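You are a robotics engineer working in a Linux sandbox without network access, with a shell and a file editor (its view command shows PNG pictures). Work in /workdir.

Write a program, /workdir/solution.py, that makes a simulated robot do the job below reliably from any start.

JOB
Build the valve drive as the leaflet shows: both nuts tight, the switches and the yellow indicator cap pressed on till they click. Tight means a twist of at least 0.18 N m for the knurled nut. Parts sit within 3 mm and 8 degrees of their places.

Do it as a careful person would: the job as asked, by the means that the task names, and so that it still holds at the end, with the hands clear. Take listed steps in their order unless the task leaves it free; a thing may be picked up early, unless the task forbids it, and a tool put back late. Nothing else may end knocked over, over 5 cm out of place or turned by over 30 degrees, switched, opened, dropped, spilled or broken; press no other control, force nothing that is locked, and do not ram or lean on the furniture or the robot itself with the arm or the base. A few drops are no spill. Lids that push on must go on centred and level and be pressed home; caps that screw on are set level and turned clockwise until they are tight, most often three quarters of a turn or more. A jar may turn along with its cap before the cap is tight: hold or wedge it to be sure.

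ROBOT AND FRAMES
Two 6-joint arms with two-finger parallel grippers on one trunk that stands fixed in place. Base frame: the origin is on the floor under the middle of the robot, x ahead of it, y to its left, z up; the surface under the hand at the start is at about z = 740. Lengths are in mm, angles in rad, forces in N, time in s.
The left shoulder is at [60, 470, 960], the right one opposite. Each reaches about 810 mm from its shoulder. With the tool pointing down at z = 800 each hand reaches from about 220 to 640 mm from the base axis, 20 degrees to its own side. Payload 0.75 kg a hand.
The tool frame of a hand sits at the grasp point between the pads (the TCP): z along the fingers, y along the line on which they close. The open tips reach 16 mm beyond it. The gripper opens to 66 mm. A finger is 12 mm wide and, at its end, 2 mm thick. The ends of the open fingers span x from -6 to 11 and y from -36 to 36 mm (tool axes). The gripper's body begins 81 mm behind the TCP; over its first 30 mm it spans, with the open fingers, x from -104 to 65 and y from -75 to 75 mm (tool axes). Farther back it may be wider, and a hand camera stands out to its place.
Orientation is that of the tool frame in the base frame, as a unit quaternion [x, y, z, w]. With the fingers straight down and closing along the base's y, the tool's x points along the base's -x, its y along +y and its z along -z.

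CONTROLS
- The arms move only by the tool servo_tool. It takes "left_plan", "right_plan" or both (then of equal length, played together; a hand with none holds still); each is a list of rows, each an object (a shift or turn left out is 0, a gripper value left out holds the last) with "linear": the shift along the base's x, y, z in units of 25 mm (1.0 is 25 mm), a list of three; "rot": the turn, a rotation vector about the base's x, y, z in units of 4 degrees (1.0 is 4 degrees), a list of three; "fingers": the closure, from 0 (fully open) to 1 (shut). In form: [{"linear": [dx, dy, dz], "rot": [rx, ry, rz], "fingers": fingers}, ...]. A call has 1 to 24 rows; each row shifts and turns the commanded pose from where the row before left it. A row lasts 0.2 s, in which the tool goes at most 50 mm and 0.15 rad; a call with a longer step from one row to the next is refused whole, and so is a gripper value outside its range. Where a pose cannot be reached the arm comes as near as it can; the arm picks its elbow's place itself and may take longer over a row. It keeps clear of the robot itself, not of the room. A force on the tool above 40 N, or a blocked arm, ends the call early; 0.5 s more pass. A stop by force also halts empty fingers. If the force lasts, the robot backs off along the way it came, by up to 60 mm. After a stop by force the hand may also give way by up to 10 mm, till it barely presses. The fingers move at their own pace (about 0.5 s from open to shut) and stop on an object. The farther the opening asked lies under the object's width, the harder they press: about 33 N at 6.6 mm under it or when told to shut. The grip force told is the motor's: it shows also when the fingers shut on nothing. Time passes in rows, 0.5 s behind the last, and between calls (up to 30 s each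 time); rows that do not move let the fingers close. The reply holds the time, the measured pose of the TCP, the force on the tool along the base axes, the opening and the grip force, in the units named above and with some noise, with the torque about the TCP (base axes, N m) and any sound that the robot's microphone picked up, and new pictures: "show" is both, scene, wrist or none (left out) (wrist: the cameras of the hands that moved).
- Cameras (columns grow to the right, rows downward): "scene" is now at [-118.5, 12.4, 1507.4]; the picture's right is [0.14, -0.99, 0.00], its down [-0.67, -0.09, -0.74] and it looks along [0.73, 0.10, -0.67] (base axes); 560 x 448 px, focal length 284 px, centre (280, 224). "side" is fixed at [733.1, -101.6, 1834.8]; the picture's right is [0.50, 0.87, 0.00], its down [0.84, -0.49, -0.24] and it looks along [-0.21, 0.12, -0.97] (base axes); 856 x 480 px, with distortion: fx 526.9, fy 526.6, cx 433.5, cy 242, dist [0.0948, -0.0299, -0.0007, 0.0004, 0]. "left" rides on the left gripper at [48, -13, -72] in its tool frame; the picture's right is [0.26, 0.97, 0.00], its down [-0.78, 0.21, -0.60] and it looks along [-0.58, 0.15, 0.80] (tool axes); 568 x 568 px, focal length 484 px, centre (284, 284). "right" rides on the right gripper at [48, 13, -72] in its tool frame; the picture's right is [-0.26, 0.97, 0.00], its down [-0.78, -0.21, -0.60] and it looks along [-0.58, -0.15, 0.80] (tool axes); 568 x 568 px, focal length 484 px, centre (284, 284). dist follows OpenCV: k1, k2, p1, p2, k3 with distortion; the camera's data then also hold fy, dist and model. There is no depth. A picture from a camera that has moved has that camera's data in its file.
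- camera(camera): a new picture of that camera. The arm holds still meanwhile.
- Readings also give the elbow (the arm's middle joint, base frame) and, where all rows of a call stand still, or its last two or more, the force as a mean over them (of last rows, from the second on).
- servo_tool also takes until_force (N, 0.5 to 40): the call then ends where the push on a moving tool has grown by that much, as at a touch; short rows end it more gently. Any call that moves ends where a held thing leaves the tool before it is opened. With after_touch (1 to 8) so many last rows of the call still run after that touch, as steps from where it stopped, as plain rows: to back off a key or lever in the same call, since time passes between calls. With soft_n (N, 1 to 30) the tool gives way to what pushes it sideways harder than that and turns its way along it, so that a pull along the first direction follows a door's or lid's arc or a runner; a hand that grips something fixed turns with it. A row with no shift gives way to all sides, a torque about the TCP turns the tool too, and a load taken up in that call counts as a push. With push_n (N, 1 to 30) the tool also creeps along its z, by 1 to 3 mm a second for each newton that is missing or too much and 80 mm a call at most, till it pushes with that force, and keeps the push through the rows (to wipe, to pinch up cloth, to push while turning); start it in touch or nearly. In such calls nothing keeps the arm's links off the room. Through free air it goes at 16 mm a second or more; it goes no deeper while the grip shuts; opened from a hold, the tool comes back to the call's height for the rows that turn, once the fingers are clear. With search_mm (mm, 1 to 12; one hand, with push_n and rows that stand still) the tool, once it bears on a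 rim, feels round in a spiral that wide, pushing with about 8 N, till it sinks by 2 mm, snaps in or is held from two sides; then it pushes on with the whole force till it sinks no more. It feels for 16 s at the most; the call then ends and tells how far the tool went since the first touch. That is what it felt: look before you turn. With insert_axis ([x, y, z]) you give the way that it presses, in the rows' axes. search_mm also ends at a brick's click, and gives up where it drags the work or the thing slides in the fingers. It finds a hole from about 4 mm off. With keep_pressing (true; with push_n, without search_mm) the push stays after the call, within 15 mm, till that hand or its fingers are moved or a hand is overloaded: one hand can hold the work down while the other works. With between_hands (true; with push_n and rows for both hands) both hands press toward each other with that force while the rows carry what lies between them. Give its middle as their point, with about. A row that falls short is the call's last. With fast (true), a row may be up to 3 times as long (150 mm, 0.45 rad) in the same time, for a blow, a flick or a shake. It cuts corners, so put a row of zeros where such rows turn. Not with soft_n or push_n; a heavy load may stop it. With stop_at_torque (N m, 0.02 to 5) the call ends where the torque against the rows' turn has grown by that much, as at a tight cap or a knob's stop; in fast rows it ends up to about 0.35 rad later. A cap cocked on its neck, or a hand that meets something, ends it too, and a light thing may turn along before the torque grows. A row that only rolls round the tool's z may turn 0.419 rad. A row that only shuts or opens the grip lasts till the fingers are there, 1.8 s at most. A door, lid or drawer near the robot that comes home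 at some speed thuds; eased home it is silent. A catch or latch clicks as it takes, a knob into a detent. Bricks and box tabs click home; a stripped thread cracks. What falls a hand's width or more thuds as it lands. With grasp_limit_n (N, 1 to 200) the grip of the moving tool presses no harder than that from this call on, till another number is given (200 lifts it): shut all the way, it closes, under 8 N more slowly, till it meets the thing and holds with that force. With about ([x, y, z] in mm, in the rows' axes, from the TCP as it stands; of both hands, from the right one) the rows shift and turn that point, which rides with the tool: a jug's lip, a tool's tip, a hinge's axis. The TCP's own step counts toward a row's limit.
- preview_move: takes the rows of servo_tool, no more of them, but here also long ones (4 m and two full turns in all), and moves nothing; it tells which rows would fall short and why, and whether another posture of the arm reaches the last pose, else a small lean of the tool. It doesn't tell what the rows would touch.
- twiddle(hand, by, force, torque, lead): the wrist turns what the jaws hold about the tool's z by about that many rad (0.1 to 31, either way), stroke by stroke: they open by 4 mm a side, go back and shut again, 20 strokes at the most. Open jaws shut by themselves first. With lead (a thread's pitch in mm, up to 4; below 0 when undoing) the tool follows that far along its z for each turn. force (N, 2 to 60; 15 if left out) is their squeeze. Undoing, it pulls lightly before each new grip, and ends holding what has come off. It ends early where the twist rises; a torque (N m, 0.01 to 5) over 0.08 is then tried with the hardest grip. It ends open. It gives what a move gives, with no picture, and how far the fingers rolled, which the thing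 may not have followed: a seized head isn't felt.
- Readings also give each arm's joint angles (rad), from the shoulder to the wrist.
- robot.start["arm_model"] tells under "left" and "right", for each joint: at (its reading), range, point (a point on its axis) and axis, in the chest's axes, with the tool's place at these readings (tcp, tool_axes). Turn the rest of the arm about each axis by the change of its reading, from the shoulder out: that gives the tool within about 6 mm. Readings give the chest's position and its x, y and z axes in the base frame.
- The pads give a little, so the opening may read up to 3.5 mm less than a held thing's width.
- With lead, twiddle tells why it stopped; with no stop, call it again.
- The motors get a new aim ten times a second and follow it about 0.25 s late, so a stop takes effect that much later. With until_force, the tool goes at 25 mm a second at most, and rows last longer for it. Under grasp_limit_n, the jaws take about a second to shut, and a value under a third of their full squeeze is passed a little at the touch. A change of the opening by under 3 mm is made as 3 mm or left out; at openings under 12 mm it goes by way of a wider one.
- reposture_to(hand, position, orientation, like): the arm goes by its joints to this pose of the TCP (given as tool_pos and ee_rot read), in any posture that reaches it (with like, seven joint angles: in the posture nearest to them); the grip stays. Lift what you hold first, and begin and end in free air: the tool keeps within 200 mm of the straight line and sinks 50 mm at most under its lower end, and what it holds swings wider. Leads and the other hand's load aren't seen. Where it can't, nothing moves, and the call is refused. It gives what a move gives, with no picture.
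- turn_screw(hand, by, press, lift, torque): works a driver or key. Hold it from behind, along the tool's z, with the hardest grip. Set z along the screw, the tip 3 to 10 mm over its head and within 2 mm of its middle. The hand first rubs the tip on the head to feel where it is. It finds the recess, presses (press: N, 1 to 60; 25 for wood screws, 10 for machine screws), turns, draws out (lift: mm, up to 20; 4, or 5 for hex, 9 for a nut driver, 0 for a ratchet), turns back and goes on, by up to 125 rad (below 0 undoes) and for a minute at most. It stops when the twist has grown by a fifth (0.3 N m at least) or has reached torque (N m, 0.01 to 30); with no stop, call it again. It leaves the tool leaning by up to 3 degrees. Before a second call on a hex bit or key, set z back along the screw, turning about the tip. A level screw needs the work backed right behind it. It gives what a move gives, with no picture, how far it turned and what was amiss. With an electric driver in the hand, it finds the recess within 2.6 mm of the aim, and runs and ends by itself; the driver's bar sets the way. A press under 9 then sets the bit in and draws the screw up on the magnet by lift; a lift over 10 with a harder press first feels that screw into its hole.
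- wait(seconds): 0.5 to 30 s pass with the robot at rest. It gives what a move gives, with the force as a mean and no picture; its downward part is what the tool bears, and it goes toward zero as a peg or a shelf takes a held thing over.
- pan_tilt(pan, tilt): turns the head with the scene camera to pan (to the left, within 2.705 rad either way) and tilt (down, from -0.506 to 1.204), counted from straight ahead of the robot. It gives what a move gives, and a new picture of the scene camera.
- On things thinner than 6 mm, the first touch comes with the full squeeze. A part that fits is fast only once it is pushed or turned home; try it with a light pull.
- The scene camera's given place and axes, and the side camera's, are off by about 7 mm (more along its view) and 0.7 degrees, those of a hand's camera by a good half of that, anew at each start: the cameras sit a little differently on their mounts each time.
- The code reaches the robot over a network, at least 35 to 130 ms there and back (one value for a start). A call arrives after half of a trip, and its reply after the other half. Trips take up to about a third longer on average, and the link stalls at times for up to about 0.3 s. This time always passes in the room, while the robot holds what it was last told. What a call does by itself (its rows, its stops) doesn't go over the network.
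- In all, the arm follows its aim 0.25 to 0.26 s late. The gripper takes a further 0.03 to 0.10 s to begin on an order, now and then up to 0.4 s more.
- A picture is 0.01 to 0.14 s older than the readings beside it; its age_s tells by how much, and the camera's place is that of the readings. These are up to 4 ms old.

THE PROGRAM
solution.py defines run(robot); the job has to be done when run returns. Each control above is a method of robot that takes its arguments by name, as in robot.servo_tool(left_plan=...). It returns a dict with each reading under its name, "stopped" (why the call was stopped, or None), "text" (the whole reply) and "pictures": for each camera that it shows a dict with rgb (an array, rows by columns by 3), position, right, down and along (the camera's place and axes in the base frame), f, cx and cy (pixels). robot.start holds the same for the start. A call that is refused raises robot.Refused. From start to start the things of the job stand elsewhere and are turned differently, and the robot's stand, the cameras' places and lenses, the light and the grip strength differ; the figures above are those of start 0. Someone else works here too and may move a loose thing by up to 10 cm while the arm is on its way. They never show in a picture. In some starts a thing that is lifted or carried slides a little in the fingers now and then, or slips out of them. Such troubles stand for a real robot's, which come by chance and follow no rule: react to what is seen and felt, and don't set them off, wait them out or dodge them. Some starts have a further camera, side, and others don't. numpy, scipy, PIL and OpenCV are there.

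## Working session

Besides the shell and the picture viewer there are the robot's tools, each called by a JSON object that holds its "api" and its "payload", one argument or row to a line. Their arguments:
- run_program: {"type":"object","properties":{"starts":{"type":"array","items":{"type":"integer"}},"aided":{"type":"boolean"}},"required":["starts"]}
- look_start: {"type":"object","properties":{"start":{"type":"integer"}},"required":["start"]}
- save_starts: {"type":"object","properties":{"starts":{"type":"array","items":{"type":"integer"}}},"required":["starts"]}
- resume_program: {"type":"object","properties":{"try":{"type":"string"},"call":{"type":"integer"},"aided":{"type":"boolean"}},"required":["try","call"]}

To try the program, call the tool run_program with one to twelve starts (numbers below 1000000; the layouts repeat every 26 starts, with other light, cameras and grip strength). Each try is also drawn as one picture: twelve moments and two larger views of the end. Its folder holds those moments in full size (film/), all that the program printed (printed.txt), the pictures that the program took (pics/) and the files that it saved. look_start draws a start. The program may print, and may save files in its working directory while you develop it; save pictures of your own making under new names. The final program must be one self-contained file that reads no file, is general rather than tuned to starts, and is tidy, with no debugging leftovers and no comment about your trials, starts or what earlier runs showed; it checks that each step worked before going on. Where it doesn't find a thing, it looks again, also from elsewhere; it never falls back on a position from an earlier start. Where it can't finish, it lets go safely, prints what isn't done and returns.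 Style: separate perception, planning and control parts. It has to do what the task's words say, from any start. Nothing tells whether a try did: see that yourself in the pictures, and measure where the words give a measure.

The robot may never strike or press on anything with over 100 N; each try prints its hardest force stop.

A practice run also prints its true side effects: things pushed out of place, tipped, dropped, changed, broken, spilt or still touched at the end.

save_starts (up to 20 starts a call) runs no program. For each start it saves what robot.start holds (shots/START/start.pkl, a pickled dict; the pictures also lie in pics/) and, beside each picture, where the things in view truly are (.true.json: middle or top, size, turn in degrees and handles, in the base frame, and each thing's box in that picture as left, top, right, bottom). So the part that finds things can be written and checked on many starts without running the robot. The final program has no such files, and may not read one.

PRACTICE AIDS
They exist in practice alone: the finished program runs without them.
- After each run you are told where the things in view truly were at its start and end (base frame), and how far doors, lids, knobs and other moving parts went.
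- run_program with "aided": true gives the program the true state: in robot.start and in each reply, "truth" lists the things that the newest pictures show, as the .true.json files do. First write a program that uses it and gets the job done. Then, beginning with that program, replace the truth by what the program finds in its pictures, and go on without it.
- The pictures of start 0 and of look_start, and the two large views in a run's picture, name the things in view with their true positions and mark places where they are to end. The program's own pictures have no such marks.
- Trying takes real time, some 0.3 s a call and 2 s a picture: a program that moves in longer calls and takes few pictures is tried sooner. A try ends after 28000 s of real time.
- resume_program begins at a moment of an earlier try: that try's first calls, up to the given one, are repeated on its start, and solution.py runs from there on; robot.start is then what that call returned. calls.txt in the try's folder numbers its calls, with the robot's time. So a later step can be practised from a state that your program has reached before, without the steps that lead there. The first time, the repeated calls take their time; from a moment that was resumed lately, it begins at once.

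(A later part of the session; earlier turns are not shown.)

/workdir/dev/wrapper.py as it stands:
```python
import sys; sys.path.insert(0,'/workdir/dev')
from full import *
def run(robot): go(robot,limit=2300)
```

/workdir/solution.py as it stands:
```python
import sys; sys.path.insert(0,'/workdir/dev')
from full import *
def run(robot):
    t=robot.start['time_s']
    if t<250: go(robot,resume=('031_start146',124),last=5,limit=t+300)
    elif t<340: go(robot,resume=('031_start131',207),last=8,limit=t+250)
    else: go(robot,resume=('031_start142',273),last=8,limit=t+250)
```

```bash
cd /workdir; export OMP_NUM_THREADS=1 OPENBLAS_NUM_THREADS=1; (timeout 560 python3 tools/mock.py 0 2 4 6 8 10 12 14 16 18 20 22 24 > /tmp/a.txt 2>&1 & timeout 560 python3 tools/mock.py 1 3 5 7 9 11 13 15 17 19 21 23 25 > /tmp/b.txt 2>&1; wait); cut -c1-200 /tmp/a.txt /tmp/b.txt | tail -40
```

```text
   875s cpu 34 moves 21 [('left', 300, 16, None), ('left', 122, 24, 44)] [] [] [16]
14 The valve drive is built.
   823s cpu 26 moves 22 [('left', 300, 0, None), ('left', 30, 36, 48)] [] [] [19]
16 The valve drive is built.
   781s cpu 23 moves 18 [('left', 94, 40, 48), ('left', 300, 16, None)] [] [] [19]
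18 The valve drive is built.
   914s cpu 24 moves 20 [('right', 135, 28, 48), ('left', 20, 60, 60)] [] [] [19]
20 The valve drive is built.
   658s cpu 9 moves 15 [('right', 106, 36, 48), ('right', 300, 0, None)] [] [] [19]
22 The valve drive is built.
   771s cpu 15 moves 18 [('right', 300, 16, None), ('right', 30, 36, 44)] [] [] [16]
24 The valve drive is built.
   830s cpu 18 moves 20 [('right', 150, 20, 48), ('right', 300, 16, None)] [] [] [19]
1 The valve drive is built.
   737s cpu 18 moves 15 [('left', 106, 36, 52), ('left', 300, 16, None)] [] [] [19]
3 The valve drive is built.
   791s cpu 24 moves 19 [('left', 300, 16, None), ('right', 94, 36, 48)] [] [] [19]
5 The valve drive is built.
   819s cpu 27 moves 18 [('left', 294, 16, None), ('left', 36, 36, 44)] [] [] [16]
7 The valve drive is built.
   826s cpu 23 moves 23 [('right', 78, 44, 48), ('right', 300, 0, None)] [] [] [19]
9 The valve drive is built.
   835s cpu 25 moves 19 [('left', 300, 16, None), ('left', 163, 16, 48)] [] [] [19]
11 The valve drive is built.
   845s cpu 37 moves 20 [('left', 300, 16, None), ('left', 148, 20, 48)] ['the top plate cannot be put on as it is held'] [] [19]
13 The valve drive is built.
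   916s cpu 28 moves 22 [('left', 94, 40, 48), ('left', 300, 16, None)] [] [] [19]
15 The valve drive is built.
   681s cpu 18 moves 17 [('left', 78, 48, 48), ('right', 300, 0, None)] [] [] [19]
17 Stopped: no hand can bring the switch to its seat
Not done: switch, green cam, orange cam, indicator cap
   677s cpu 71 moves 12 [('left', 300, 0, None), ('right', 34, 48, 48)] ['no hand can bring the switch to its seat'] [] [19]
19 The valve drive is built.
   820s cpu 27 moves 22 [('right', 300, 0, None), ('left', 104, 24, 48)] [] [] [19]
21 The valve drive is built.
   846s cpu 20 moves 21 [('left', 140, 24, 48), ('left', 300, 16, None)] [] [] [19]
23 The valve drive is built.
   809s cpu 19 moves 18 [('left', 300, 16, None), ('left', 145, 24, 52)] [] [] [16]
25 The valve drive is built.
   894s cpu 19 moves 21 [('left', 300, 16, None), ('left', 300, 0, None)] [] [('right', 32, [-34.0, -21.0]), ('right', 20, [-34.0, -21.0])] []
```

```bash
cd /workdir; cp dev/wrapper.py solution.py; mkdir -p dev/src_035 && cp src/s*.py dev/src_035/
```

```text
(no output)
```

{"api": "run_program", "payload": {
  "starts": [157,159,161,165,166,168,171,173,176,177,179,180],
  "aided": true
}}

```text
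start 157: the program ran to its end; ended at 994 s after 589 calls; force stops 0; side effects: none; picture: runs/035_start157/film.png
truly, at the start (base frame, mm): valve drive casting middle [474.0, 53.0, 788.0], turned 180.0 degrees; drive motor middle [399.0, 437.0, 754.0], turned -135.0 degrees; small gear middle [431.0, 228.0, 752.0], turned 175.0 degrees; medium gear middle [576.0, 314.0, 752.0], turned -19.0 degrees; large gear middle [498.0, 300.0, 752.0], turned 35.0 degrees; output wheel middle [554.0, 205.0, 779.0], turned -2.0 degrees; top plate middle [577.0, -250.0, 761.0], turned -90.0 degrees; spacer sleeve middle [523.0, 465.0, 766.0], turned -158.0 degrees; switch cam middle [555.0, -402.0, 744.0], turned -101.0 degrees; spacer sleeve middle [492.0, 409.0, 771.0], turned 42.0 degrees; switch cam middle [395.0, -145.0, 744.0], turned 6.0 degrees; knurled nut middle [445.0, -160.0, 752.0], turned -90.0 degrees; limit switch middle [633.0, -315.0, 746.0], turned -91.0 degrees; knurled nut middle [457.0, -351.0, 752.0], turned 155.0 degrees; limit switch middle [430.0, -260.0, 751.0], turned 73.0 degrees; indicator cap middle [518.0, -229.0, 752.0], turned -16.0 degrees
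truly, at the end (base frame, mm): valve drive casting middle [472.0, 50.0, 788.0], turned 178.0 degrees; drive motor middle [527.0, 48.0, 778.0], turned -82.0 degrees; small gear middle [506.0, 49.0, 793.0], turned 159.0 degrees; medium gear middle [482.0, 50.0, 800.0], turned -46.0 degrees; large gear middle [455.0, 51.0, 807.0], turned 99.0 degrees; output wheel middle [425.0, 52.0, 817.0], turned -150.0 degrees; top plate middle [471.0, 50.0, 822.0], turned 178.0 degrees; spacer sleeve middle [376.0, 53.0, 790.0], turned -120.0 degrees; switch cam middle [425.0, 54.0, 825.0], turned 177.0 degrees; spacer sleeve middle [568.0, 46.0, 790.0], turned -34.0 degrees; switch cam middle [425.0, 54.0, 834.0], turned 176.0 degrees; knurled nut middle [568.0, 47.0, 828.0], turned 107.0 degrees; limit switch middle [457.0, 34.0, 831.0], turned 178.0 degrees; knurled nut middle [376.0, 54.0, 828.0], turned -41.0 degrees; limit switch middle [458.0, 66.0, 831.0], turned 178.0 degrees; indicator cap middle [425.0, 52.0, 850.0], turned -2.0 degrees
fitted 15 setbacks 1 994s cpu 77 MB 241

start 159: the program ran to its end; ended at 987 s after 608 calls; force stops 0; side effects: none; picture: runs/035_start159/film.png
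truly, at the start (base frame, mm): valve drive casting middle [502.0, 79.0, 788.0], turned -64.0 degrees; drive motor middle [353.0, 511.0, 754.0], turned 96.0 degrees; small gear middle [473.0, 338.0, 752.0], turned 13.0 degrees; medium gear middle [478.0, 441.0, 752.0], turned 136.0 degrees; large gear middle [393.0, 312.0, 752.0], turned 96.0 degrees; output wheel middle [536.0, 351.0, 779.0], turned 149.0 degrees; top plate middle [527.0, -200.0, 761.0], turned -90.0 degrees; spacer sleeve middle [584.0, 449.0, 766.0], turned -98.0 degrees; switch cam middle [380.0, -335.0, 744.0], turned -46.0 degrees; spacer sleeve middle [418.0, 368.0, 771.0], turned -92.0 degrees; switch cam middle [453.0, -200.0, 749.0], turned -90.0 degrees; knurled nut middle [446.0, -241.0, 752.0], turned 89.0 degrees; limit switch middle [380.0, -236.0, 751.0], turned -155.0 degrees; knurled nut middle [423.0, -153.0, 752.0], turned 75.0 degrees; limit switch middle [438.0, -350.0, 746.0], turned -72.0 degrees; indicator cap middle [552.0, -355.0, 747.0], turned 172.0 degrees
truly, at the end (base frame, mm): valve drive casting middle [493.0, 71.0, 788.0], turned -69.0 degrees; drive motor middle [473.0, 123.0, 778.0], turned 27.0 degrees; small gear middle [481.0, 103.0, 793.0], turned -28.0 degrees; medium gear middle [489.0, 81.0, 800.0], turned 93.0 degrees; large gear middle [499.0, 56.0, 807.0], turned -13.0 degrees; output wheel middle [510.0, 28.0, 817.0], turned 104.0 degrees; top plate middle [492.0, 72.0, 822.0], turned -69.0 degrees; spacer sleeve middle [527.0, -18.0, 790.0], turned 144.0 degrees; switch cam middle [508.0, 27.0, 825.0], turned -68.0 degrees; spacer sleeve middle [458.0, 161.0, 790.0], turned -119.0 degrees; switch cam middle [508.0, 27.0, 834.0], turned -69.0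 degrees; knurled nut middle [528.0, -18.0, 828.0], turned 20.0 degrees; limit switch middle [482.0, 53.0, 831.0], turned 111.0 degrees; knurled nut middle [458.0, 161.0, 828.0], turned -18.0 degrees; limit switch middle [512.0, 65.0, 831.0], turned 111.0 degrees; indicator cap middle [510.0, 28.0, 850.0], turned -68.0 degrees
fitted 15 setbacks 0 987s cpu 82 MB 238

start 161: the program ran to its end; ended at 1182 s after 706 calls; force stops 0; side effects: none; picture: runs/035_start161/film.png
truly, at the start (base frame, mm): valve drive casting middle [519.0, 61.0, 788.0], turned -7.0 degrees; drive motor middle [449.0, 564.0, 754.0], turned 171.0 degrees; small gear middle [578.0, 503.0, 752.0], turned 26.0 degrees; medium gear middle [505.0, 548.0, 747.0], turned 6.0 degrees; large gear middle [539.0, 359.0, 752.0], turned 165.0 degrees; output wheel middle [633.0, 368.0, 774.0], turned -120.0 degrees; top plate middle [612.0, -197.0, 759.0], turned 72.0 degrees; spacer sleeve middle [523.0, 442.0, 771.0], turned 42.0 degrees; switch cam middle [535.0, -102.0, 749.0], turned 115.0 degrees; spacer sleeve middle [502.0, 503.0, 771.0], turned 82.0 degrees; switch cam middle [469.0, -303.0, 744.0], turned 125.0 degrees; knurled nut middle [518.0, -51.0, 752.0], turned -26.0 degrees; limit switch middle [397.0, -284.0, 746.0], turned -92.0 degrees; knurled nut middle [465.0, -111.0, 752.0], turned -94.0 degrees; limit switch middle [395.0, -211.0, 746.0], turned -104.0 degrees; indicator cap middle [473.0, -156.0, 752.0], turned -73.0 degrees
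truly, at the end (base frame, mm): valve drive casting middle [517.0, 63.0, 788.0], turned -7.0 degrees; drive motor middle [463.0, 70.0, 778.0], turned -162.0 degrees; small gear middle [483.0, 68.0, 793.0], turned -27.0 degrees; medium gear middle [507.0, 65.0, 800.0], turned -108.0 degrees; large gear middle [534.0, 61.0, 807.0], turned 94.0 degrees; output wheel middle [564.0, 57.0, 817.0], turned -166.0 degrees; top plate middle [517.0, 64.0, 822.0], turned -7.0 degrees; spacer sleeve middle [422.0, 75.0, 790.0], turned 35.0 degrees; switch cam middle [563.0, 55.0, 825.0], turned -10.0 degrees; spacer sleeve middle [613.0, 51.0, 790.0], turned -25.0 degrees; switch cam middle [563.0, 55.0, 834.0], turned -8.0 degrees; knurled nut middle [422.0, 75.0, 828.0], turned -42.0 degrees; limit switch middle [533.0, 78.0, 831.0], turned 174.0 degrees; knurled nut middle [612.0, 51.0, 828.0], turned -77.0 degrees; limit switch middle [529.0, 46.0, 831.0], turned 173.0 degrees; indicator cap middle [564.0, 57.0, 850.0], turned -7.0 degrees
fitted 15 setbacks 4 1182s cpu 92 MB 248

start 165: the program ran to its end; ended at 1147 s after 680 calls; force stops 0; side effects: none; picture: runs/035_start165/film.png
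truly, at the start (base frame, mm): valve drive casting middle [509.0, 164.0, 788.0], turned -96.0 degrees; drive motor middle [479.0, 404.0, 759.0], turned 154.0 degrees; small gear middle [474.0, 605.0, 747.0], turned -60.0 degrees; medium gear middle [420.0, 374.0, 752.0], turned -28.0 degrees; large gear middle [477.0, 465.0, 752.0], turned 14.0 degrees; output wheel middle [540.0, 399.0, 779.0], turned -10.0 degrees; top plate middle [570.0, -103.0, 757.0], turned 8.0 degrees; spacer sleeve middle [426.0, 600.0, 766.0], turned 54.0 degrees; switch cam middle [342.0, -18.0, 744.0], turned 175.0 degrees; spacer sleeve middle [349.0, 463.0, 766.0], turned 110.0 degrees; switch cam middle [392.0, -39.0, 749.0], turned -76.0 degrees; knurled nut middle [350.0, -98.0, 749.0], turned -160.0 degrees; limit switch middle [495.0, -44.0, 751.0], turned 96.0 degrees; knurled nut middle [466.0, -177.0, 752.0], turned -66.0 degrees; limit switch middle [537.0, -247.0, 746.0], turned 30.0 degrees; indicator cap middle [381.0, -195.0, 752.0], turned -58.0 degrees
truly, at the end (base frame, mm): valve drive casting middle [503.0, 166.0, 788.0], turned -94.0 degrees; drive motor middle [507.0, 221.0, 778.0], turned 56.0 degrees; small gear middle [505.0, 200.0, 793.0], turned 17.0 degrees; medium gear middle [503.0, 176.0, 800.0], turned -96.0 degrees; large gear middle [502.0, 150.0, 807.0], turned -105.0 degrees; output wheel middle [500.0, 120.0, 817.0], turned -104.0 degrees; top plate middle [502.0, 167.0, 822.0], turned -94.0 degrees; spacer sleeve middle [496.0, 70.0, 790.0], turned -5.0 degrees; switch cam middle [497.0, 120.0, 825.0], turned -93.0 degrees; spacer sleeve middle [509.0, 262.0, 790.0], turned 16.0 degrees; switch cam middle [498.0, 120.0, 834.0], turned -94.0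 degrees; knurled nut middle [509.0, 262.0, 828.0], turned 84.0 degrees; limit switch middle [485.0, 154.0, 831.0], turned 86.0 degrees; knurled nut middle [497.0, 71.0, 828.0], turned -142.0 degrees; limit switch middle [517.0, 152.0, 831.0], turned 86.0 degrees; indicator cap middle [500.0, 120.0, 850.0], turned 86.0 degrees
fitted 15 setbacks 1 1147s cpu 87 MB 264

start 166: the program ran to its end; ended at 1105 s after 694 calls; force stops 0; side effects: none; picture: runs/035_start166/film.png
truly, at the start (base frame, mm): valve drive casting middle [481.0, 37.0, 788.0], turned -105.0 degrees; drive motor middle [606.0, 453.0, 754.0], turned -12.0 degrees; small gear middle [431.0, 234.0, 752.0], turned -61.0 degrees; medium gear middle [522.0, 392.0, 752.0], turned 77.0 degrees; large gear middle [572.0, 274.0, 752.0], turned 37.0 degrees; output wheel middle [460.0, 390.0, 779.0], turned 176.0 degrees; top plate middle [584.0, -245.0, 761.0], turned -91.0 degrees; spacer sleeve middle [511.0, 440.0, 766.0], turned -14.0 degrees; switch cam middle [454.0, -217.0, 749.0], turned -133.0 degrees; spacer sleeve middle [396.0, 369.0, 766.0], turned -98.0 degrees; switch cam middle [537.0, -211.0, 749.0], turned -126.0 degrees; knurled nut middle [469.0, -383.0, 747.0], turned -102.0 degrees; limit switch middle [446.0, -168.0, 751.0], turned -135.0 degrees; knurled nut middle [412.0, -377.0, 747.0], turned 137.0 degrees; limit switch middle [451.0, -330.0, 754.0], turned -91.0 degrees; indicator cap middle [481.0, -266.0, 752.0], turned 29.0 degrees
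truly, at the end (base frame, mm): valve drive casting middle [480.0, 38.0, 788.0], turned -104.0 degrees; drive motor middle [493.0, 91.0, 778.0], turned 19.0 degrees; small gear middle [488.0, 71.0, 793.0], turned -136.0 degrees; medium gear middle [482.0, 47.0, 800.0], turned -22.0 degrees; large gear middle [475.0, 21.0, 807.0], turned -7.0 degrees; output wheel middle [468.0, -8.0, 817.0], turned 97.0 degrees; top plate middle [479.0, 37.0, 822.0], turned -104.0 degrees; spacer sleeve middle [456.0, -55.0, 790.0], turned 146.0 degrees; switch cam middle [466.0, -8.0, 825.0], turned -102.0 degrees; spacer sleeve middle [503.0, 130.0, 790.0], turned 158.0 degrees; switch cam middle [466.0, -8.0, 834.0], turned -102.0 degrees; knurled nut middle [456.0, -56.0, 828.0], turned 16.0 degrees; limit switch middle [460.0, 27.0, 831.0], turned 76.0 degrees; knurled nut middle [503.0, 131.0, 828.0], turned -51.0 degrees; limit switch middle [491.0, 20.0, 831.0], turned -104.0 degrees; indicator cap middle [468.0, -8.0, 850.0], turned 76.0 degrees
fitted 15 setbacks 3 1105s cpu 103 MB 260

start 168: the program ran to its end; ended at 1173 s after 717 calls; force stops 0; side effects: none; picture: runs/035_start168/film.png
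truly, at the start (base frame, mm): valve drive casting middle [485.0, 148.0, 788.0], turned -36.0 degrees; drive motor middle [494.0, 495.0, 759.0], turned -62.0 degrees; small gear middle [402.0, 563.0, 747.0], turned 63.0 degrees; medium gear middle [529.0, 563.0, 747.0], turned -32.0 degrees; large gear middle [526.0, 383.0, 752.0], turned -70.0 degrees; output wheel middle [429.0, 466.0, 779.0], turned 107.0 degrees; top plate middle [617.0, -129.0, 758.0], turned 75.0 degrees; spacer sleeve middle [631.0, 489.0, 766.0], turned -180.0 degrees; switch cam middle [442.0, -94.0, 749.0], turned 167.0 degrees; spacer sleeve middle [471.0, 373.0, 771.0], turned 126.0 degrees; switch cam middle [511.0, -300.0, 744.0], turned 104.0 degrees; knurled nut middle [423.0, -46.0, 753.0], turned 69.0 degrees; limit switch middle [419.0, -296.0, 746.0], turned 137.0 degrees; knurled nut middle [499.0, -145.0, 752.0], turned -2.0 degrees; limit switch middle [396.0, -116.0, 746.0], turned -104.0 degrees; indicator cap middle [451.0, -194.0, 752.0], turned -129.0 degrees
truly, at the end (base frame, mm): valve drive casting middle [485.0, 148.0, 788.0], turned -36.0 degrees; drive motor middle [440.0, 180.0, 778.0], turned -96.0 degrees; small gear middle [458.0, 168.0, 793.0], turned -13.0 degrees; medium gear middle [477.0, 154.0, 800.0], turned -169.0 degrees; large gear middle [499.0, 138.0, 807.0], turned -167.0 degrees; output wheel middle [523.0, 121.0, 817.0], turned 80.0 degrees; top plate middle [486.0, 148.0, 822.0], turned -36.0 degrees; spacer sleeve middle [563.0, 92.0, 790.0], turned 139.0 degrees; switch cam middle [522.0, 119.0, 825.0], turned -36.0 degrees; spacer sleeve middle [407.0, 204.0, 790.0], turned 90.0 degrees; switch cam middle [522.0, 119.0, 834.0],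 turned -37.0 degrees; knurled nut middle [407.0, 204.0, 828.0], turned 29.0 degrees; limit switch middle [506.0, 153.0, 831.0], turned 143.0 degrees; knurled nut middle [563.0, 92.0, 828.0], turned -58.0 degrees; limit switch middle [488.0, 127.0, 831.0], turned -37.0 degrees; indicator cap middle [523.0, 121.0, 850.0], turned 144.0 degrees
fitted 15 setbacks 1 1173s cpu 95 MB 253

start 171: the program ran to its end; ended at 1089 s after 662 calls; force stops 0; side effects: none; picture: runs/035_start171/film.png
truly, at the start (base frame, mm): valve drive casting middle [535.0, -27.0, 788.0], turned -145.0 degrees; drive motor middle [535.0, 331.0, 759.0], turned 36.0 degrees; small gear middle [659.0, 406.0, 747.0], turned 78.0 degrees; medium gear middle [499.0, 185.0, 752.0], turned -90.0 degrees; large gear middle [639.0, 249.0, 752.0], turned -170.0 degrees; output wheel middle [658.0, 182.0, 779.0], turned -92.0 degrees; top plate middle [652.0, -273.0, 761.0], turned -103.0 degrees; spacer sleeve middle [553.0, 155.0, 771.0], turned 8.0 degrees; switch cam middle [574.0, -194.0, 749.0], turned 169.0 degrees; spacer sleeve middle [504.0, 412.0, 766.0], turned -46.0 degrees; switch cam middle [531.0, -203.0, 749.0], turned 175.0 degrees; knurled nut middle [454.0, -452.0, 747.0], turned 64.0 degrees; limit switch middle [501.0, -294.0, 751.0], turned 81.0 degrees; knurled nut middle [541.0, -301.0, 752.0], turned -149.0 degrees; limit switch middle [503.0, -453.0, 746.0], turned 149.0 degrees; indicator cap middle [574.0, -454.0, 747.0], turned 125.0 degrees
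truly, at the end (base frame, mm): valve drive casting middle [534.0, -26.0, 788.0], turned -145.0 degrees; drive motor middle [579.0, 5.0, 778.0], turned -112.0 degrees; small gear middle [562.0, -7.0, 793.0], turned -9.0 degrees; medium gear middle [543.0, -20.0, 800.0], turned -150.0 degrees; large gear middle [520.0, -36.0, 807.0], turned 147.0 degrees; output wheel middle [495.0, -53.0, 817.0], turned -104.0 degrees; top plate middle [534.0, -26.0, 822.0], turned -145.0 degrees; spacer sleeve middle [613.0, 28.0, 790.0], turned -62.0 degrees; switch cam middle [494.0, -51.0, 825.0], turned -144.0 degrees; spacer sleeve middle [455.0, -81.0, 790.0], turned -162.0 degrees; switch cam middle [494.0, -51.0, 834.0], turned -143.0 degrees; knurled nut middle [455.0, -81.0, 828.0], turned 56.0 degrees; limit switch middle [513.0, -21.0, 831.0], turned 34.0 degrees; knurled nut middle [613.0, 28.0, 828.0], turned 117.0 degrees; limit switch middle [531.0, -47.0, 831.0], turned 35.0 degrees; indicator cap middle [495.0, -53.0, 850.0], turned -145.0 degrees
fitted 15 setbacks 4 1089s cpu 88 MB 258

start 173: the program ran to its end; ended at 1042 s after 667 calls; force stops 0; side effects: none; picture: runs/035_start173/film.png
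truly, at the start (base frame, mm): valve drive casting middle [497.0, 11.0, 788.0], turned -13.0 degrees; drive motor middle [590.0, 461.0, 754.0], turned -116.0 degrees; small gear middle [548.0, 381.0, 752.0], turned 5.0 degrees; medium gear middle [445.0, 223.0, 752.0], turned -94.0 degrees; large gear middle [513.0, 274.0, 752.0], turned -94.0 degrees; output wheel middle [639.0, 343.0, 774.0], turned 4.0 degrees; top plate middle [577.0, -250.0, 761.0], turned -90.0 degrees; spacer sleeve middle [558.0, 271.0, 771.0], turned -70.0 degrees; switch cam middle [467.0, -400.0, 744.0], turned 113.0 degrees; spacer sleeve middle [495.0, 352.0, 771.0], turned 120.0 degrees; switch cam middle [506.0, -316.0, 749.0], turned 179.0 degrees; knurled nut middle [397.0, -226.0, 747.0], turned -67.0 degrees; limit switch middle [442.0, -148.0, 751.0], turned 172.0 degrees; knurled nut middle [424.0, -335.0, 753.0], turned -139.0 degrees; limit switch middle [506.0, -403.0, 746.0], turned -107.0 degrees; indicator cap middle [634.0, -291.0, 747.0], turned -154.0 degrees
truly, at the end (base frame, mm): valve drive casting middle [494.0, 2.0, 788.0], turned -17.0 degrees; drive motor middle [441.0, 18.0, 778.0], turned -143.0 degrees; small gear middle [461.0, 12.0, 793.0], turned -45.0 degrees; medium gear middle [484.0, 5.0, 800.0], turned -143.0 degrees; large gear middle [510.0, -3.0, 807.0], turned -150.0 degrees; output wheel middle [538.0, -12.0, 817.0], turned -47.0 degrees; top plate middle [493.0, 2.0, 822.0], turned -17.0 degrees; spacer sleeve middle [402.0, 30.0, 790.0], turned -90.0 degrees; switch cam middle [538.0, -14.0, 825.0], turned -19.0 degrees; spacer sleeve middle [586.0, -27.0, 790.0], turned 37.0 degrees; switch cam middle [538.0, -14.0, 834.0], turned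 -20.0 degrees; knurled nut middle [402.0, 31.0, 828.0], turned -34.0 degrees; limit switch middle [501.0, -17.0, 831.0], turned 163.0 degrees; knurled nut middle [585.0, -26.0, 828.0], turned 146.0 degrees; limit switch middle [511.0, 13.0, 831.0], turned 163.0 degrees; indicator cap middle [538.0, -12.0, 850.0], turned 163.0 degrees
fitted 15 setbacks 0 1042s cpu 89 MB 262

start 176: the program ran to its end; ended at 847 s after 526 calls; force stops 0; side effects: none; picture: runs/035_start176/film.png
truly, at the start (base frame, mm): valve drive casting middle [462.0, -20.0, 788.0], turned 169.0 degrees; drive motor middle [506.0, 333.0, 759.0], turned -179.0 degrees; small gear middle [567.0, 231.0, 752.0], turned 88.0 degrees; medium gear middle [435.0, 239.0, 752.0], turned 12.0 degrees; large gear middle [542.0, 386.0, 752.0], turned -105.0 degrees; output wheel middle [638.0, 313.0, 774.0], turned 105.0 degrees; top plate middle [577.0, -250.0, 761.0], turned -90.0 degrees; spacer sleeve middle [431.0, 306.0, 771.0], turned -89.0 degrees; switch cam middle [634.0, -136.0, 744.0], turned 143.0 degrees; spacer sleeve middle [595.0, 380.0, 771.0], turned 155.0 degrees; switch cam middle [498.0, -182.0, 749.0], turned -21.0 degrees; knurled nut middle [487.0, -327.0, 752.0], turned -28.0 degrees; limit switch middle [445.0, -277.0, 754.0], turned -90.0 degrees; knurled nut middle [440.0, -403.0, 747.0], turned -29.0 degrees; limit switch middle [518.0, -249.0, 751.0], turned 44.0 degrees; indicator cap middle [551.0, -395.0, 747.0], turned -76.0 degrees
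truly, at the end (base frame, mm): valve drive casting middle [462.0, -21.0, 788.0], turned 169.0 degrees; drive motor middle [516.0, -30.0, 778.0], turned 110.0 degrees; small gear middle [495.0, -27.0, 793.0], turned 23.0 degrees; medium gear middle [472.0, -22.0, 800.0], turned 103.0 degrees; large gear middle [445.0, -17.0, 807.0], turned -172.0 degrees; output wheel middle [415.0, -12.0, 817.0], turned 33.0 degrees; top plate middle [461.0, -21.0, 822.0], turned 169.0 degrees; spacer sleeve middle [557.0, -39.0, 790.0], turned -178.0 degrees; switch cam middle [416.0, -10.0, 825.0], turned 169.0 degrees; spacer sleeve middle [368.0, -3.0, 790.0], turned 109.0 degrees; switch cam middle [416.0, -10.0, 834.0], turned 169.0 degrees; knurled nut middle [556.0, -38.0, 828.0], turned -77.0 degrees; limit switch middle [444.0, -34.0, 831.0], turned -11.0 degrees; knurled nut middle [368.0, -3.0, 828.0], turned -66.0 degrees; limit switch middle [450.0, -2.0, 831.0], turned 170.0 degrees; indicator cap middle [415.0, -12.0, 850.0], turned -11.0 degrees
fitted 15 setbacks 0 847s cpu 67 MB 243

start 177: the program ran to its end; ended at 1130 s after 673 calls; force stops 0; side effects: none; picture: runs/035_start177/film.png
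truly, at the start (base frame, mm): valve drive casting middle [496.0, 176.0, 788.0], turned 170.0 degrees; drive motor middle [485.0, 470.0, 759.0], turned -62.0 degrees; small gear middle [449.0, 420.0, 752.0], turned -90.0 degrees; medium gear middle [577.0, 416.0, 752.0], turned -160.0 degrees; large gear middle [513.0, 390.0, 752.0], turned -90.0 degrees; output wheel middle [463.0, 314.0, 779.0], turned -55.0 degrees; top plate middle [616.0, -252.0, 757.0], turned -126.0 degrees; spacer sleeve middle [398.0, 451.0, 766.0], turned 132.0 degrees; switch cam middle [397.0, -156.0, 744.0], turned 17.0 degrees; spacer sleeve middle [547.0, 476.0, 771.0], turned -10.0 degrees; switch cam middle [539.0, -191.0, 749.0], turned -52.0 degrees; knurled nut middle [544.0, -52.0, 752.0], turned -174.0 degrees; limit switch middle [414.0, -304.0, 746.0], turned -82.0 degrees; knurled nut middle [445.0, -118.0, 752.0], turned -90.0 degrees; limit switch middle [431.0, -212.0, 751.0], turned -104.0 degrees; indicator cap middle [490.0, -302.0, 747.0], turned -38.0 degrees
truly, at the end (base frame, mm): valve drive casting middle [496.0, 177.0, 788.0], turned 170.0 degrees; drive motor middle [550.0, 167.0, 778.0], turned -107.0 degrees; small gear middle [530.0, 171.0, 793.0], turned -130.0 degrees; medium gear middle [506.0, 175.0, 800.0], turned 154.0 degrees; large gear middle [480.0, 180.0, 807.0], turned 140.0 degrees; output wheel middle [450.0, 185.0, 817.0], turned 176.0 degrees; top plate middle [497.0, 177.0, 822.0], turned 170.0 degrees; spacer sleeve middle [402.0, 193.0, 790.0], turned 93.0 degrees; switch cam middle [450.0, 187.0, 825.0], turned 170.0 degrees; spacer sleeve middle [591.0, 160.0, 790.0], turned -48.0 degrees; switch cam middle [450.0, 187.0, 834.0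], turned 170.0 degrees; knurled nut middle [591.0, 160.0, 828.0], turned 135.0 degrees; limit switch middle [480.0, 163.0, 831.0], turned -10.0 degrees; knurled nut middle [402.0, 193.0, 828.0], turned -8.0 degrees; limit switch middle [486.0, 195.0, 831.0], turned -10.0 degrees; indicator cap middle [450.0, 185.0, 850.0], turned -10.0 degrees
fitted 15 setbacks 0 1130s cpu 94 MB 249

start 179: the program ran to its end; ended at 1115 s after 678 calls; force stops 0; side effects: none; picture: runs/035_start179/film.png
truly, at the start (base frame, mm): valve drive casting middle [441.0, 109.0, 788.0], turned -13.0 degrees; drive motor middle [422.0, 495.0, 754.0], turned -108.0 degrees; small gear middle [407.0, 346.0, 752.0], turned -86.0 degrees; medium gear middle [515.0, 388.0, 752.0], turned 162.0 degrees; large gear middle [512.0, 316.0, 752.0], turned -169.0 degrees; output wheel middle [550.0, 510.0, 774.0], turned 25.0 degrees; top plate middle [527.0, -200.0, 761.0], turned -90.0 degrees; spacer sleeve middle [486.0, 445.0, 771.0], turned -78.0 degrees; switch cam middle [347.0, -170.0, 744.0], turned -169.0 degrees; spacer sleeve middle [447.0, 422.0, 771.0], turned 50.0 degrees; switch cam middle [417.0, -238.0, 749.0], turned -81.0 degrees; knurled nut middle [427.0, -286.0, 752.0], turned 163.0 degrees; limit switch middle [478.0, -98.0, 751.0], turned -18.0 degrees; knurled nut middle [391.0, -136.0, 752.0], turned 22.0 degrees; limit switch middle [528.0, -349.0, 746.0], turned -169.0 degrees; indicator cap middle [583.0, -175.0, 747.0], turned 0.0 degrees
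truly, at the end (base frame, mm): valve drive casting middle [441.0, 100.0, 788.0], turned -17.0 degrees; drive motor middle [389.0, 117.0, 778.0], turned -126.0 degrees; small gear middle [409.0, 110.0, 793.0], turned -95.0 degrees; medium gear middle [432.0, 103.0, 800.0], turned 110.0 degrees; large gear middle [458.0, 95.0, 807.0], turned -122.0 degrees; output wheel middle [486.0, 86.0, 817.0], turned 23.0 degrees; top plate middle [441.0, 100.0, 822.0], turned -17.0 degrees; spacer sleeve middle [533.0, 72.0, 790.0], turned -123.0 degrees; switch cam middle [485.0, 84.0, 825.0], turned -17.0 degrees; spacer sleeve middle [349.0, 128.0, 790.0], turned 29.0 degrees; switch cam middle [486.0, 84.0, 834.0], turned -17.0 degrees; knurled nut middle [533.0, 71.0, 828.0], turned -143.0 degrees; limit switch middle [450.0, 81.0, 831.0], turned 163.0 degrees; knurled nut middle [350.0, 129.0, 828.0], turned -31.0 degrees; limit switch middle [459.0, 111.0, 831.0], turned 162.0 degrees; indicator cap middle [486.0, 86.0, 850.0], turned -17.0 degrees
fitted 15 setbacks 3 1115s cpu 97 MB 255

start 180: the program ran to its end; ended at 1106 s after 655 calls; force stops 0; side effects: none; picture: runs/035_start180/film.png
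truly, at the start (base frame, mm): valve drive casting middle [477.0, -163.0, 788.0], turned -170.0 degrees; drive motor middle [587.0, 115.0, 754.0], turned -66.0 degrees; small gear middle [534.0, 171.0, 752.0], turned -165.0 degrees; medium gear middle [380.0, 153.0, 752.0], turned -133.0 degrees; large gear middle [422.0, 303.0, 747.0], turned -16.0 degrees; output wheel middle [465.0, 88.0, 779.0], turned 64.0 degrees; top plate middle [551.0, -491.0, 760.0], turned -114.0 degrees; spacer sleeve middle [348.0, 203.0, 766.0], turned -29.0 degrees; switch cam middle [453.0, -330.0, 749.0], turned -90.0 degrees; spacer sleeve middle [480.0, 294.0, 766.0], turned 21.0 degrees; switch cam middle [407.0, -401.0, 749.0], turned 58.0 degrees; knurled nut middle [502.0, -293.0, 753.0], turned -111.0 degrees; limit switch middle [581.0, -303.0, 746.0], turned -99.0 degrees; knurled nut middle [374.0, -554.0, 747.0], turned -144.0 degrees; limit switch middle [414.0, -308.0, 751.0], turned -60.0 degrees; indicator cap middle [455.0, -470.0, 752.0], turned -90.0 degrees
truly, at the end (base frame, mm): valve drive casting middle [476.0, -163.0, 788.0], turned -170.0 degrees; drive motor middle [530.0, -154.0, 778.0], turned -90.0 degrees; small gear middle [510.0, -158.0, 793.0], turned 179.0 degrees; medium gear middle [486.0, -162.0, 800.0], turned -78.0 degrees; large gear middle [460.0, -166.0, 807.0], turned 84.0 degrees; output wheel middle [430.0, -171.0, 817.0], turned -31.0 degrees; top plate middle [476.0, -163.0, 822.0], turned -171.0 degrees; spacer sleeve middle [571.0, -147.0, 790.0], turned -3.0 degrees; switch cam middle [429.0, -169.0, 825.0], turned -169.0 degrees; spacer sleeve middle [382.0, -179.0, 790.0], turned -99.0 degrees; switch cam middle [429.0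, -169.0, 834.0], turned -171.0 degrees; knurled nut middle [571.0, -147.0, 828.0], turned -102.0 degrees; limit switch middle [465.0, -181.0, 831.0], turned -170.0 degrees; knurled nut middle [382.0, -180.0, 828.0], turned 146.0 degrees; limit switch middle [459.0, -150.0, 831.0], turned 9.0 degrees; indicator cap middle [430.0, -171.0, 850.0], turned 10.0 degrees
fitted 15 setbacks 1 1106s cpu 85 MB 247
```

```bash
cd /workdir; grep SETBACK runs/035_*/notes.txt | cut -c1-220; python3 tools/build.py; wc -l solution.py
```

```text
runs/035_start157/notes.txt:464 806s SETBACK the switch cannot be put on as it is held
runs/035_start161/notes.txt:234 344s SETBACK the nut is not where it was
runs/035_start161/notes.txt:244 361s SETBACK the nut slipped out of the fingers
runs/035_start161/notes.txt:362 608s SETBACK the fingers did not get round the nut
runs/035_start161/notes.txt:515 893s SETBACK the fingers did not get round the nut
runs/035_start165/notes.txt:591 1023s SETBACK the green cam is not in its place
runs/035_start166/notes.txt:209 298s SETBACK the nut slipped out of the fingers
runs/035_start166/notes.txt:332 482s SETBACK the nut slipped out of the fingers
runs/035_start166/notes.txt:631 1026s SETBACK the green cam is not in its place
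runs/035_start168/notes.txt:230 325s SETBACK the nut cannot be gripped as planned
runs/035_start171/notes.txt:237 351s SETBACK the nut cannot be put on as it is held
runs/035_start171/notes.txt:253 379s SETBACK the nut is not where it was
runs/035_start171/notes.txt:575 973s SETBACK the fingers did not get round the green cam
runs/035_start171/notes.txt:600 1006s SETBACK the green cam is not in its place
runs/035_start179/notes.txt:123 162s SETBACK the fingers did not close on the output wheel
runs/035_start179/notes.txt:127 170s SETBACK the output wheel is not where it was
runs/035_start179/notes.txt:602 1003s SETBACK the orange cam cannot be put on as it is held
runs/035_start180/notes.txt:287 429s SETBACK the nut cannot be gripped as planned
/workdir/solution.py 3223 lines; unused: [] ; long: 8 
3223 solution.py
```

```bash
cd /workdir; cat tools/build.py; awk 'length>120{print FILENAME": "FNR": "length}' src/*.py | head -30; awk '{print length}' solution.py | sort -n | tail -20 | tr '\n' ' '
```

```text
"build.py [out]: joins src/ into one file and reports unused names"
import glob,re,sys,ast,collections
HEAD='''"""Builds the valve drive of the leaflet with two arms.

Models      the shapes of gripper, casting and parts, and the leaflet's steps
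Perception  fits those shapes to the cameras' pictures, and calibrates the arms by them
Planning    chooses hands, grasps, regrasps, routes and viewpoints
Control     moves the arms, seats and fastens the parts, and checks each step
"""
'''
out=HEAD
for f in sorted(glob.glob('/workdir/src/s*.py')):
    text=''.join(l for l in open(f) if '# LINK' not in l).strip('\n')
    out+=text+'\n\n\n'
out=re.sub(r'\n{4,}','\n\n\n',out).rstrip('\n')+'\n'
dst=sys.argv[1] if len(sys.argv)>1 else '/workdir/solution.py'
open(dst,'w').write(out); tree=ast.parse(out); compile(out,dst,'exec')
words=collections.Counter(re.findall(r'[A-Za-z_]\w*',out)); defs=set()
for n in ast.walk(tree):
    if isinstance(n,(ast.FunctionDef,ast.ClassDef)): defs.add(n.name)
    if isinstance(n,ast.Name) and isinstance(n.ctx,ast.Store): defs.add(n.id)
    if isinstance(n,ast.Attribute) and isinstance(n.ctx,ast.Store): defs.add(n.attr)
print(dst,len(out.splitlines()),'lines; unused:',[d for d in defs if words[d]<2 and d!='run'],'; long:',sum(len(l)>125 for l in out.splitlines()),'; log' if re.search(r'\blog\(',out.replace('np.log(','')) else '')
ns={}; exec(out,ns)
import builtins,symtable
def walk(t):
    for s in t.get_symbols():
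        if t.get_name()!='top' and s.is_global() and s.is_referenced() and s.get_name() not in ns and not hasattr(builtins,s.get_name()): print('UNDEFINED',s.get_name(),'in',t.get_name())
    for c in t.get_children(): walk(c)
walk(symtable.symtable(out,dst,'exec'))
src/s22_job.py: 16: 132
src/s22_job.py: 78: 121
src/s22_job.py: 83: 123
src/s22_job.py: 94: 121
src/s38_room.py: 58: 123
src/s38_room.py: 70: 129
src/s42_spotting.py: 62: 123
src/s42_spotting.py: 151: 127
src/s42_spotting.py: 206: 121
src/s42_spotting.py: 222: 124
src/s42_spotting.py: 271: 124
src/s42_spotting.py: 297: 123
src/s42_spotting.py: 300: 131
src/s45_planning.py: 44: 127
src/s45_planning.py: 46: 121
src/s45_planning.py: 110: 124
src/s45_planning.py: 291: 130
src/s45_planning.py: 294: 123
src/s45_planning.py: 300: 121
src/s45_planning.py: 319: 124
src/s45_planning.py: 322: 127
src/s45_planning.py: 347: 123
src/s45_planning.py: 413: 122
src/s45_planning.py: 422: 126
src/s55_eyes.py: 7: 122
src/s55_eyes.py: 75: 178
src/s55_eyes.py: 221: 121
src/s55_eyes.py: 239: 151
src/s55_eyes.py: 250: 125
src/s55_eyes.py: 270: 163
123 123 123 123 123 124 124 124 124 124 124 125 126 127 127 127 129 130 131 132 
```

```bash
cd /workdir; python3 tools/twist.py 035 2>&1 | tail -40; head -20 tools/twist.py
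```

```text
Traceback (most recent call last):
  File "/workdir/tools/twist.py", line 4, in <module>
    D=load(int(sys.argv[1]),int(sys.argv[2])); C=D['calls']; k=0
                                ~~~~~~~~^^^
IndexError: list index out of range
"twist.py RUN START: twist read before and after each tightening stroke"
import sys; sys.path.insert(0,'/workdir/dev')
from logs import *
D=load(int(sys.argv[1]),int(sys.argv[2])); C=D['calls']; k=0
for i,c in enumerate(C):
    if c['name']=='servo_tool' and 'stop_at_torque' in c['kw']:
        hand='left' if 'left_plan' in c['kw'] else 'right'
        def tw(c):
            r=c['r']; R=Rotation.from_quat(r[hand+'_ee_rot']).as_matrix(); t=np.array(r[hand+'_wrist_torque'])
            return '%5.2f/%5.2f y%6.1f w%.1f'%(t@R[:,2]/R[2,2],t[2],heading(R[:,1])/DEG,r[hand+'_gripper_width'])
        rows=c['kw'][hand+'_plan']
        if len(rows)<12 and k<int(sys.argv[3]):
            k+=1; R=Rotation.from_quat(c['r'][hand+'_ee_rot']).as_matrix()
            print(c['n'],'lean %.0f'%(angle_between(R[:,2],-Z)/DEG),len(rows),' | '.join(tw(C[j]) for j in range(i-2,i+3)),'STOP' if c['r']['stopped'] else '')
```

```bash
cd /workdir; awk 'length>120{print FNR": "$0}' solution.py
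```

```text
493:     side = annulus(0, radius + 0.2, radius + 0.2) + np.linspace(0.8 * bottom + 0.2 * top, 0.2 * bottom + 0.8 * top, 36)[:, None] * Z
555:     holds = [([a], 27.2 if abs(wrap(a, 180)) < 30 else 23, [(0, -2.1 * (abs(wrap(a, 180)) < 30), z) for z in (2.2, 4.8)])
560: MOTOR = Kind("motor", motor_body(), "left", 0, all_round(28, 8.5, 12) + all_round(11, 21), (29, 6, 1.5), "gold", np.pi / 6,
571: SWITCH = Kind("switch", switch_body(), "right", 2, [([0], 12, [(0, 0, 8)]), ([90], 28, [(0, 0, z) for z in (8, 3, -2)])],
1121:         rivals = [part for part in self.parts if norm(part.middle - found.middle) < (60 if found.kind is TOP_PLATE else 13)
1133:                 and all(norm(place - step.seat[:3, 3] - step.kind.height / 2 * Z) > (6, 14)[step.kind.colour == part.kind.colour]
1317:             return fit.agreement ** 0.5 * min(1.0, 0.1 + match * (1.0 if kind is WHEEL else 1.5 if kind is MOTOR else 1.3))
1406:     pits = cv2.morphologyEx(picture.colour[..., 0], cv2.MORPH_BLACKHAT, cv2.getStructuringElement(cv2.MORPH_ELLIPSE, (35, 35)))
1461:         centre = picture.on_level(picture.project(apply(inv(picture.camera), centre)), room.floor(centre) + kind.face[0])
1477:         signs = [(kind.colour, np.vstack(kind.marks[0][1])[:, 2].mean(), 800 if kind is SLEEVE else 3.5 * kind.face[1] ** 2,
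1526:             if merit > 0.08 and len(poses) < 3 and all(angle_between(T[:3, 2], other[:3, 2]) > 25 * DEG for other in poses):
1552:         spread = picture.spread([shift, shift, height], [tilt, tilt, turn if kind.copies or abs(T[2, 2]) < 0.99 else 0.01])
1555:         return fit_part(picture, kind, expected, carried(spread, -expected[:3, 2] * kind.height / 2), rng, 2 + 2 * (kind is WHEEL))
1645:             for azimuth, lean, ahead in itertools.product(azimuths, range(-180, 180, 8), depths * (tumbled and not makeshift)):
1647:                 rows.append((pose(kind.centre + points[0][1] * Y - R @ (TIP - ahead * Z), R), waist, 2.5 + (ahead == 0)))
1711:     """One hand takes the part with a grasp and sets it down, on its seat or on the bench; with no goal, it passes it on."""
1892:                 moves[i], moves[:, i] = ((rows + row).min((1, 2)) + REGRASP for rows, row in ((leave, take[i]), (take, leave[i])))
1895:         """The pose in the air in which one hand passes the face-down plate to the other, and that one's grasp; or None."""
1901:         poses = np.array([pose(place, R) for place in lattice((340, 390, 440), (-70, 0, 70), (960, 1020)) for R in axes])
1920:             if 450 < after < before - length / 3 and self.room.clearance(swept, plate, *self.room.trays.values()).min() > 3:
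1923:                 options.append((cost + after / 10, Transfer(hand, width, near_end @ grasp, shifted(plate.pose, shift), False)))
1948:                 options.append((cost + self.crowding(hand, tools, 0, 0, plate).max() + (lean / 25) ** 2, (hand, T, shift)))
2014:             cost = care * np.maximum(self.strain(hand, tools, limit), 0.5 * self.strain(hand, backed_off(tools), LENIENT))
2023:                 merit = (length - 1) * (1 - lean / 130) / (1 + care * (0.3 * run[:length].mean() + 0.15 * run[:length].max()))
2367: SCAN_PATTERN = ((0, 0), (0, -120), (0, 120), (-95, 100), (-95, -100), (95, 0), (95, 130), (95, -130), (0, 240), (-170, 0))
2580:         spot_parts(picture, room, [kind for kind in KINDS if room.missing(kind) > 0 and kind is not part.kind], self.rng)
2608:         fit = fit_part(picture, part.kind, inv(picture.camera) @ part.pose, spread_of(shift, 0.4 * shift * DEG), self.rng, 4)
2785:         if not any(way(part) for way in ((self.slide, self.tow, self.hook) if part.kind is TOP_PLATE else (self.hook,))):
2922:                 if arm.opening < FULL_OPENING - 1 and self.room.clearance(apply(arm.tool, arm.skin(arm.opening))).min() < 1:
3033:         cycle = [(share, -1) for share in (0, 0, 0.25, 0.5, 0.75, 1)] + [(share, 1) for share in (1, 1, 0.75, 0.5, 0.25, 0)]
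```

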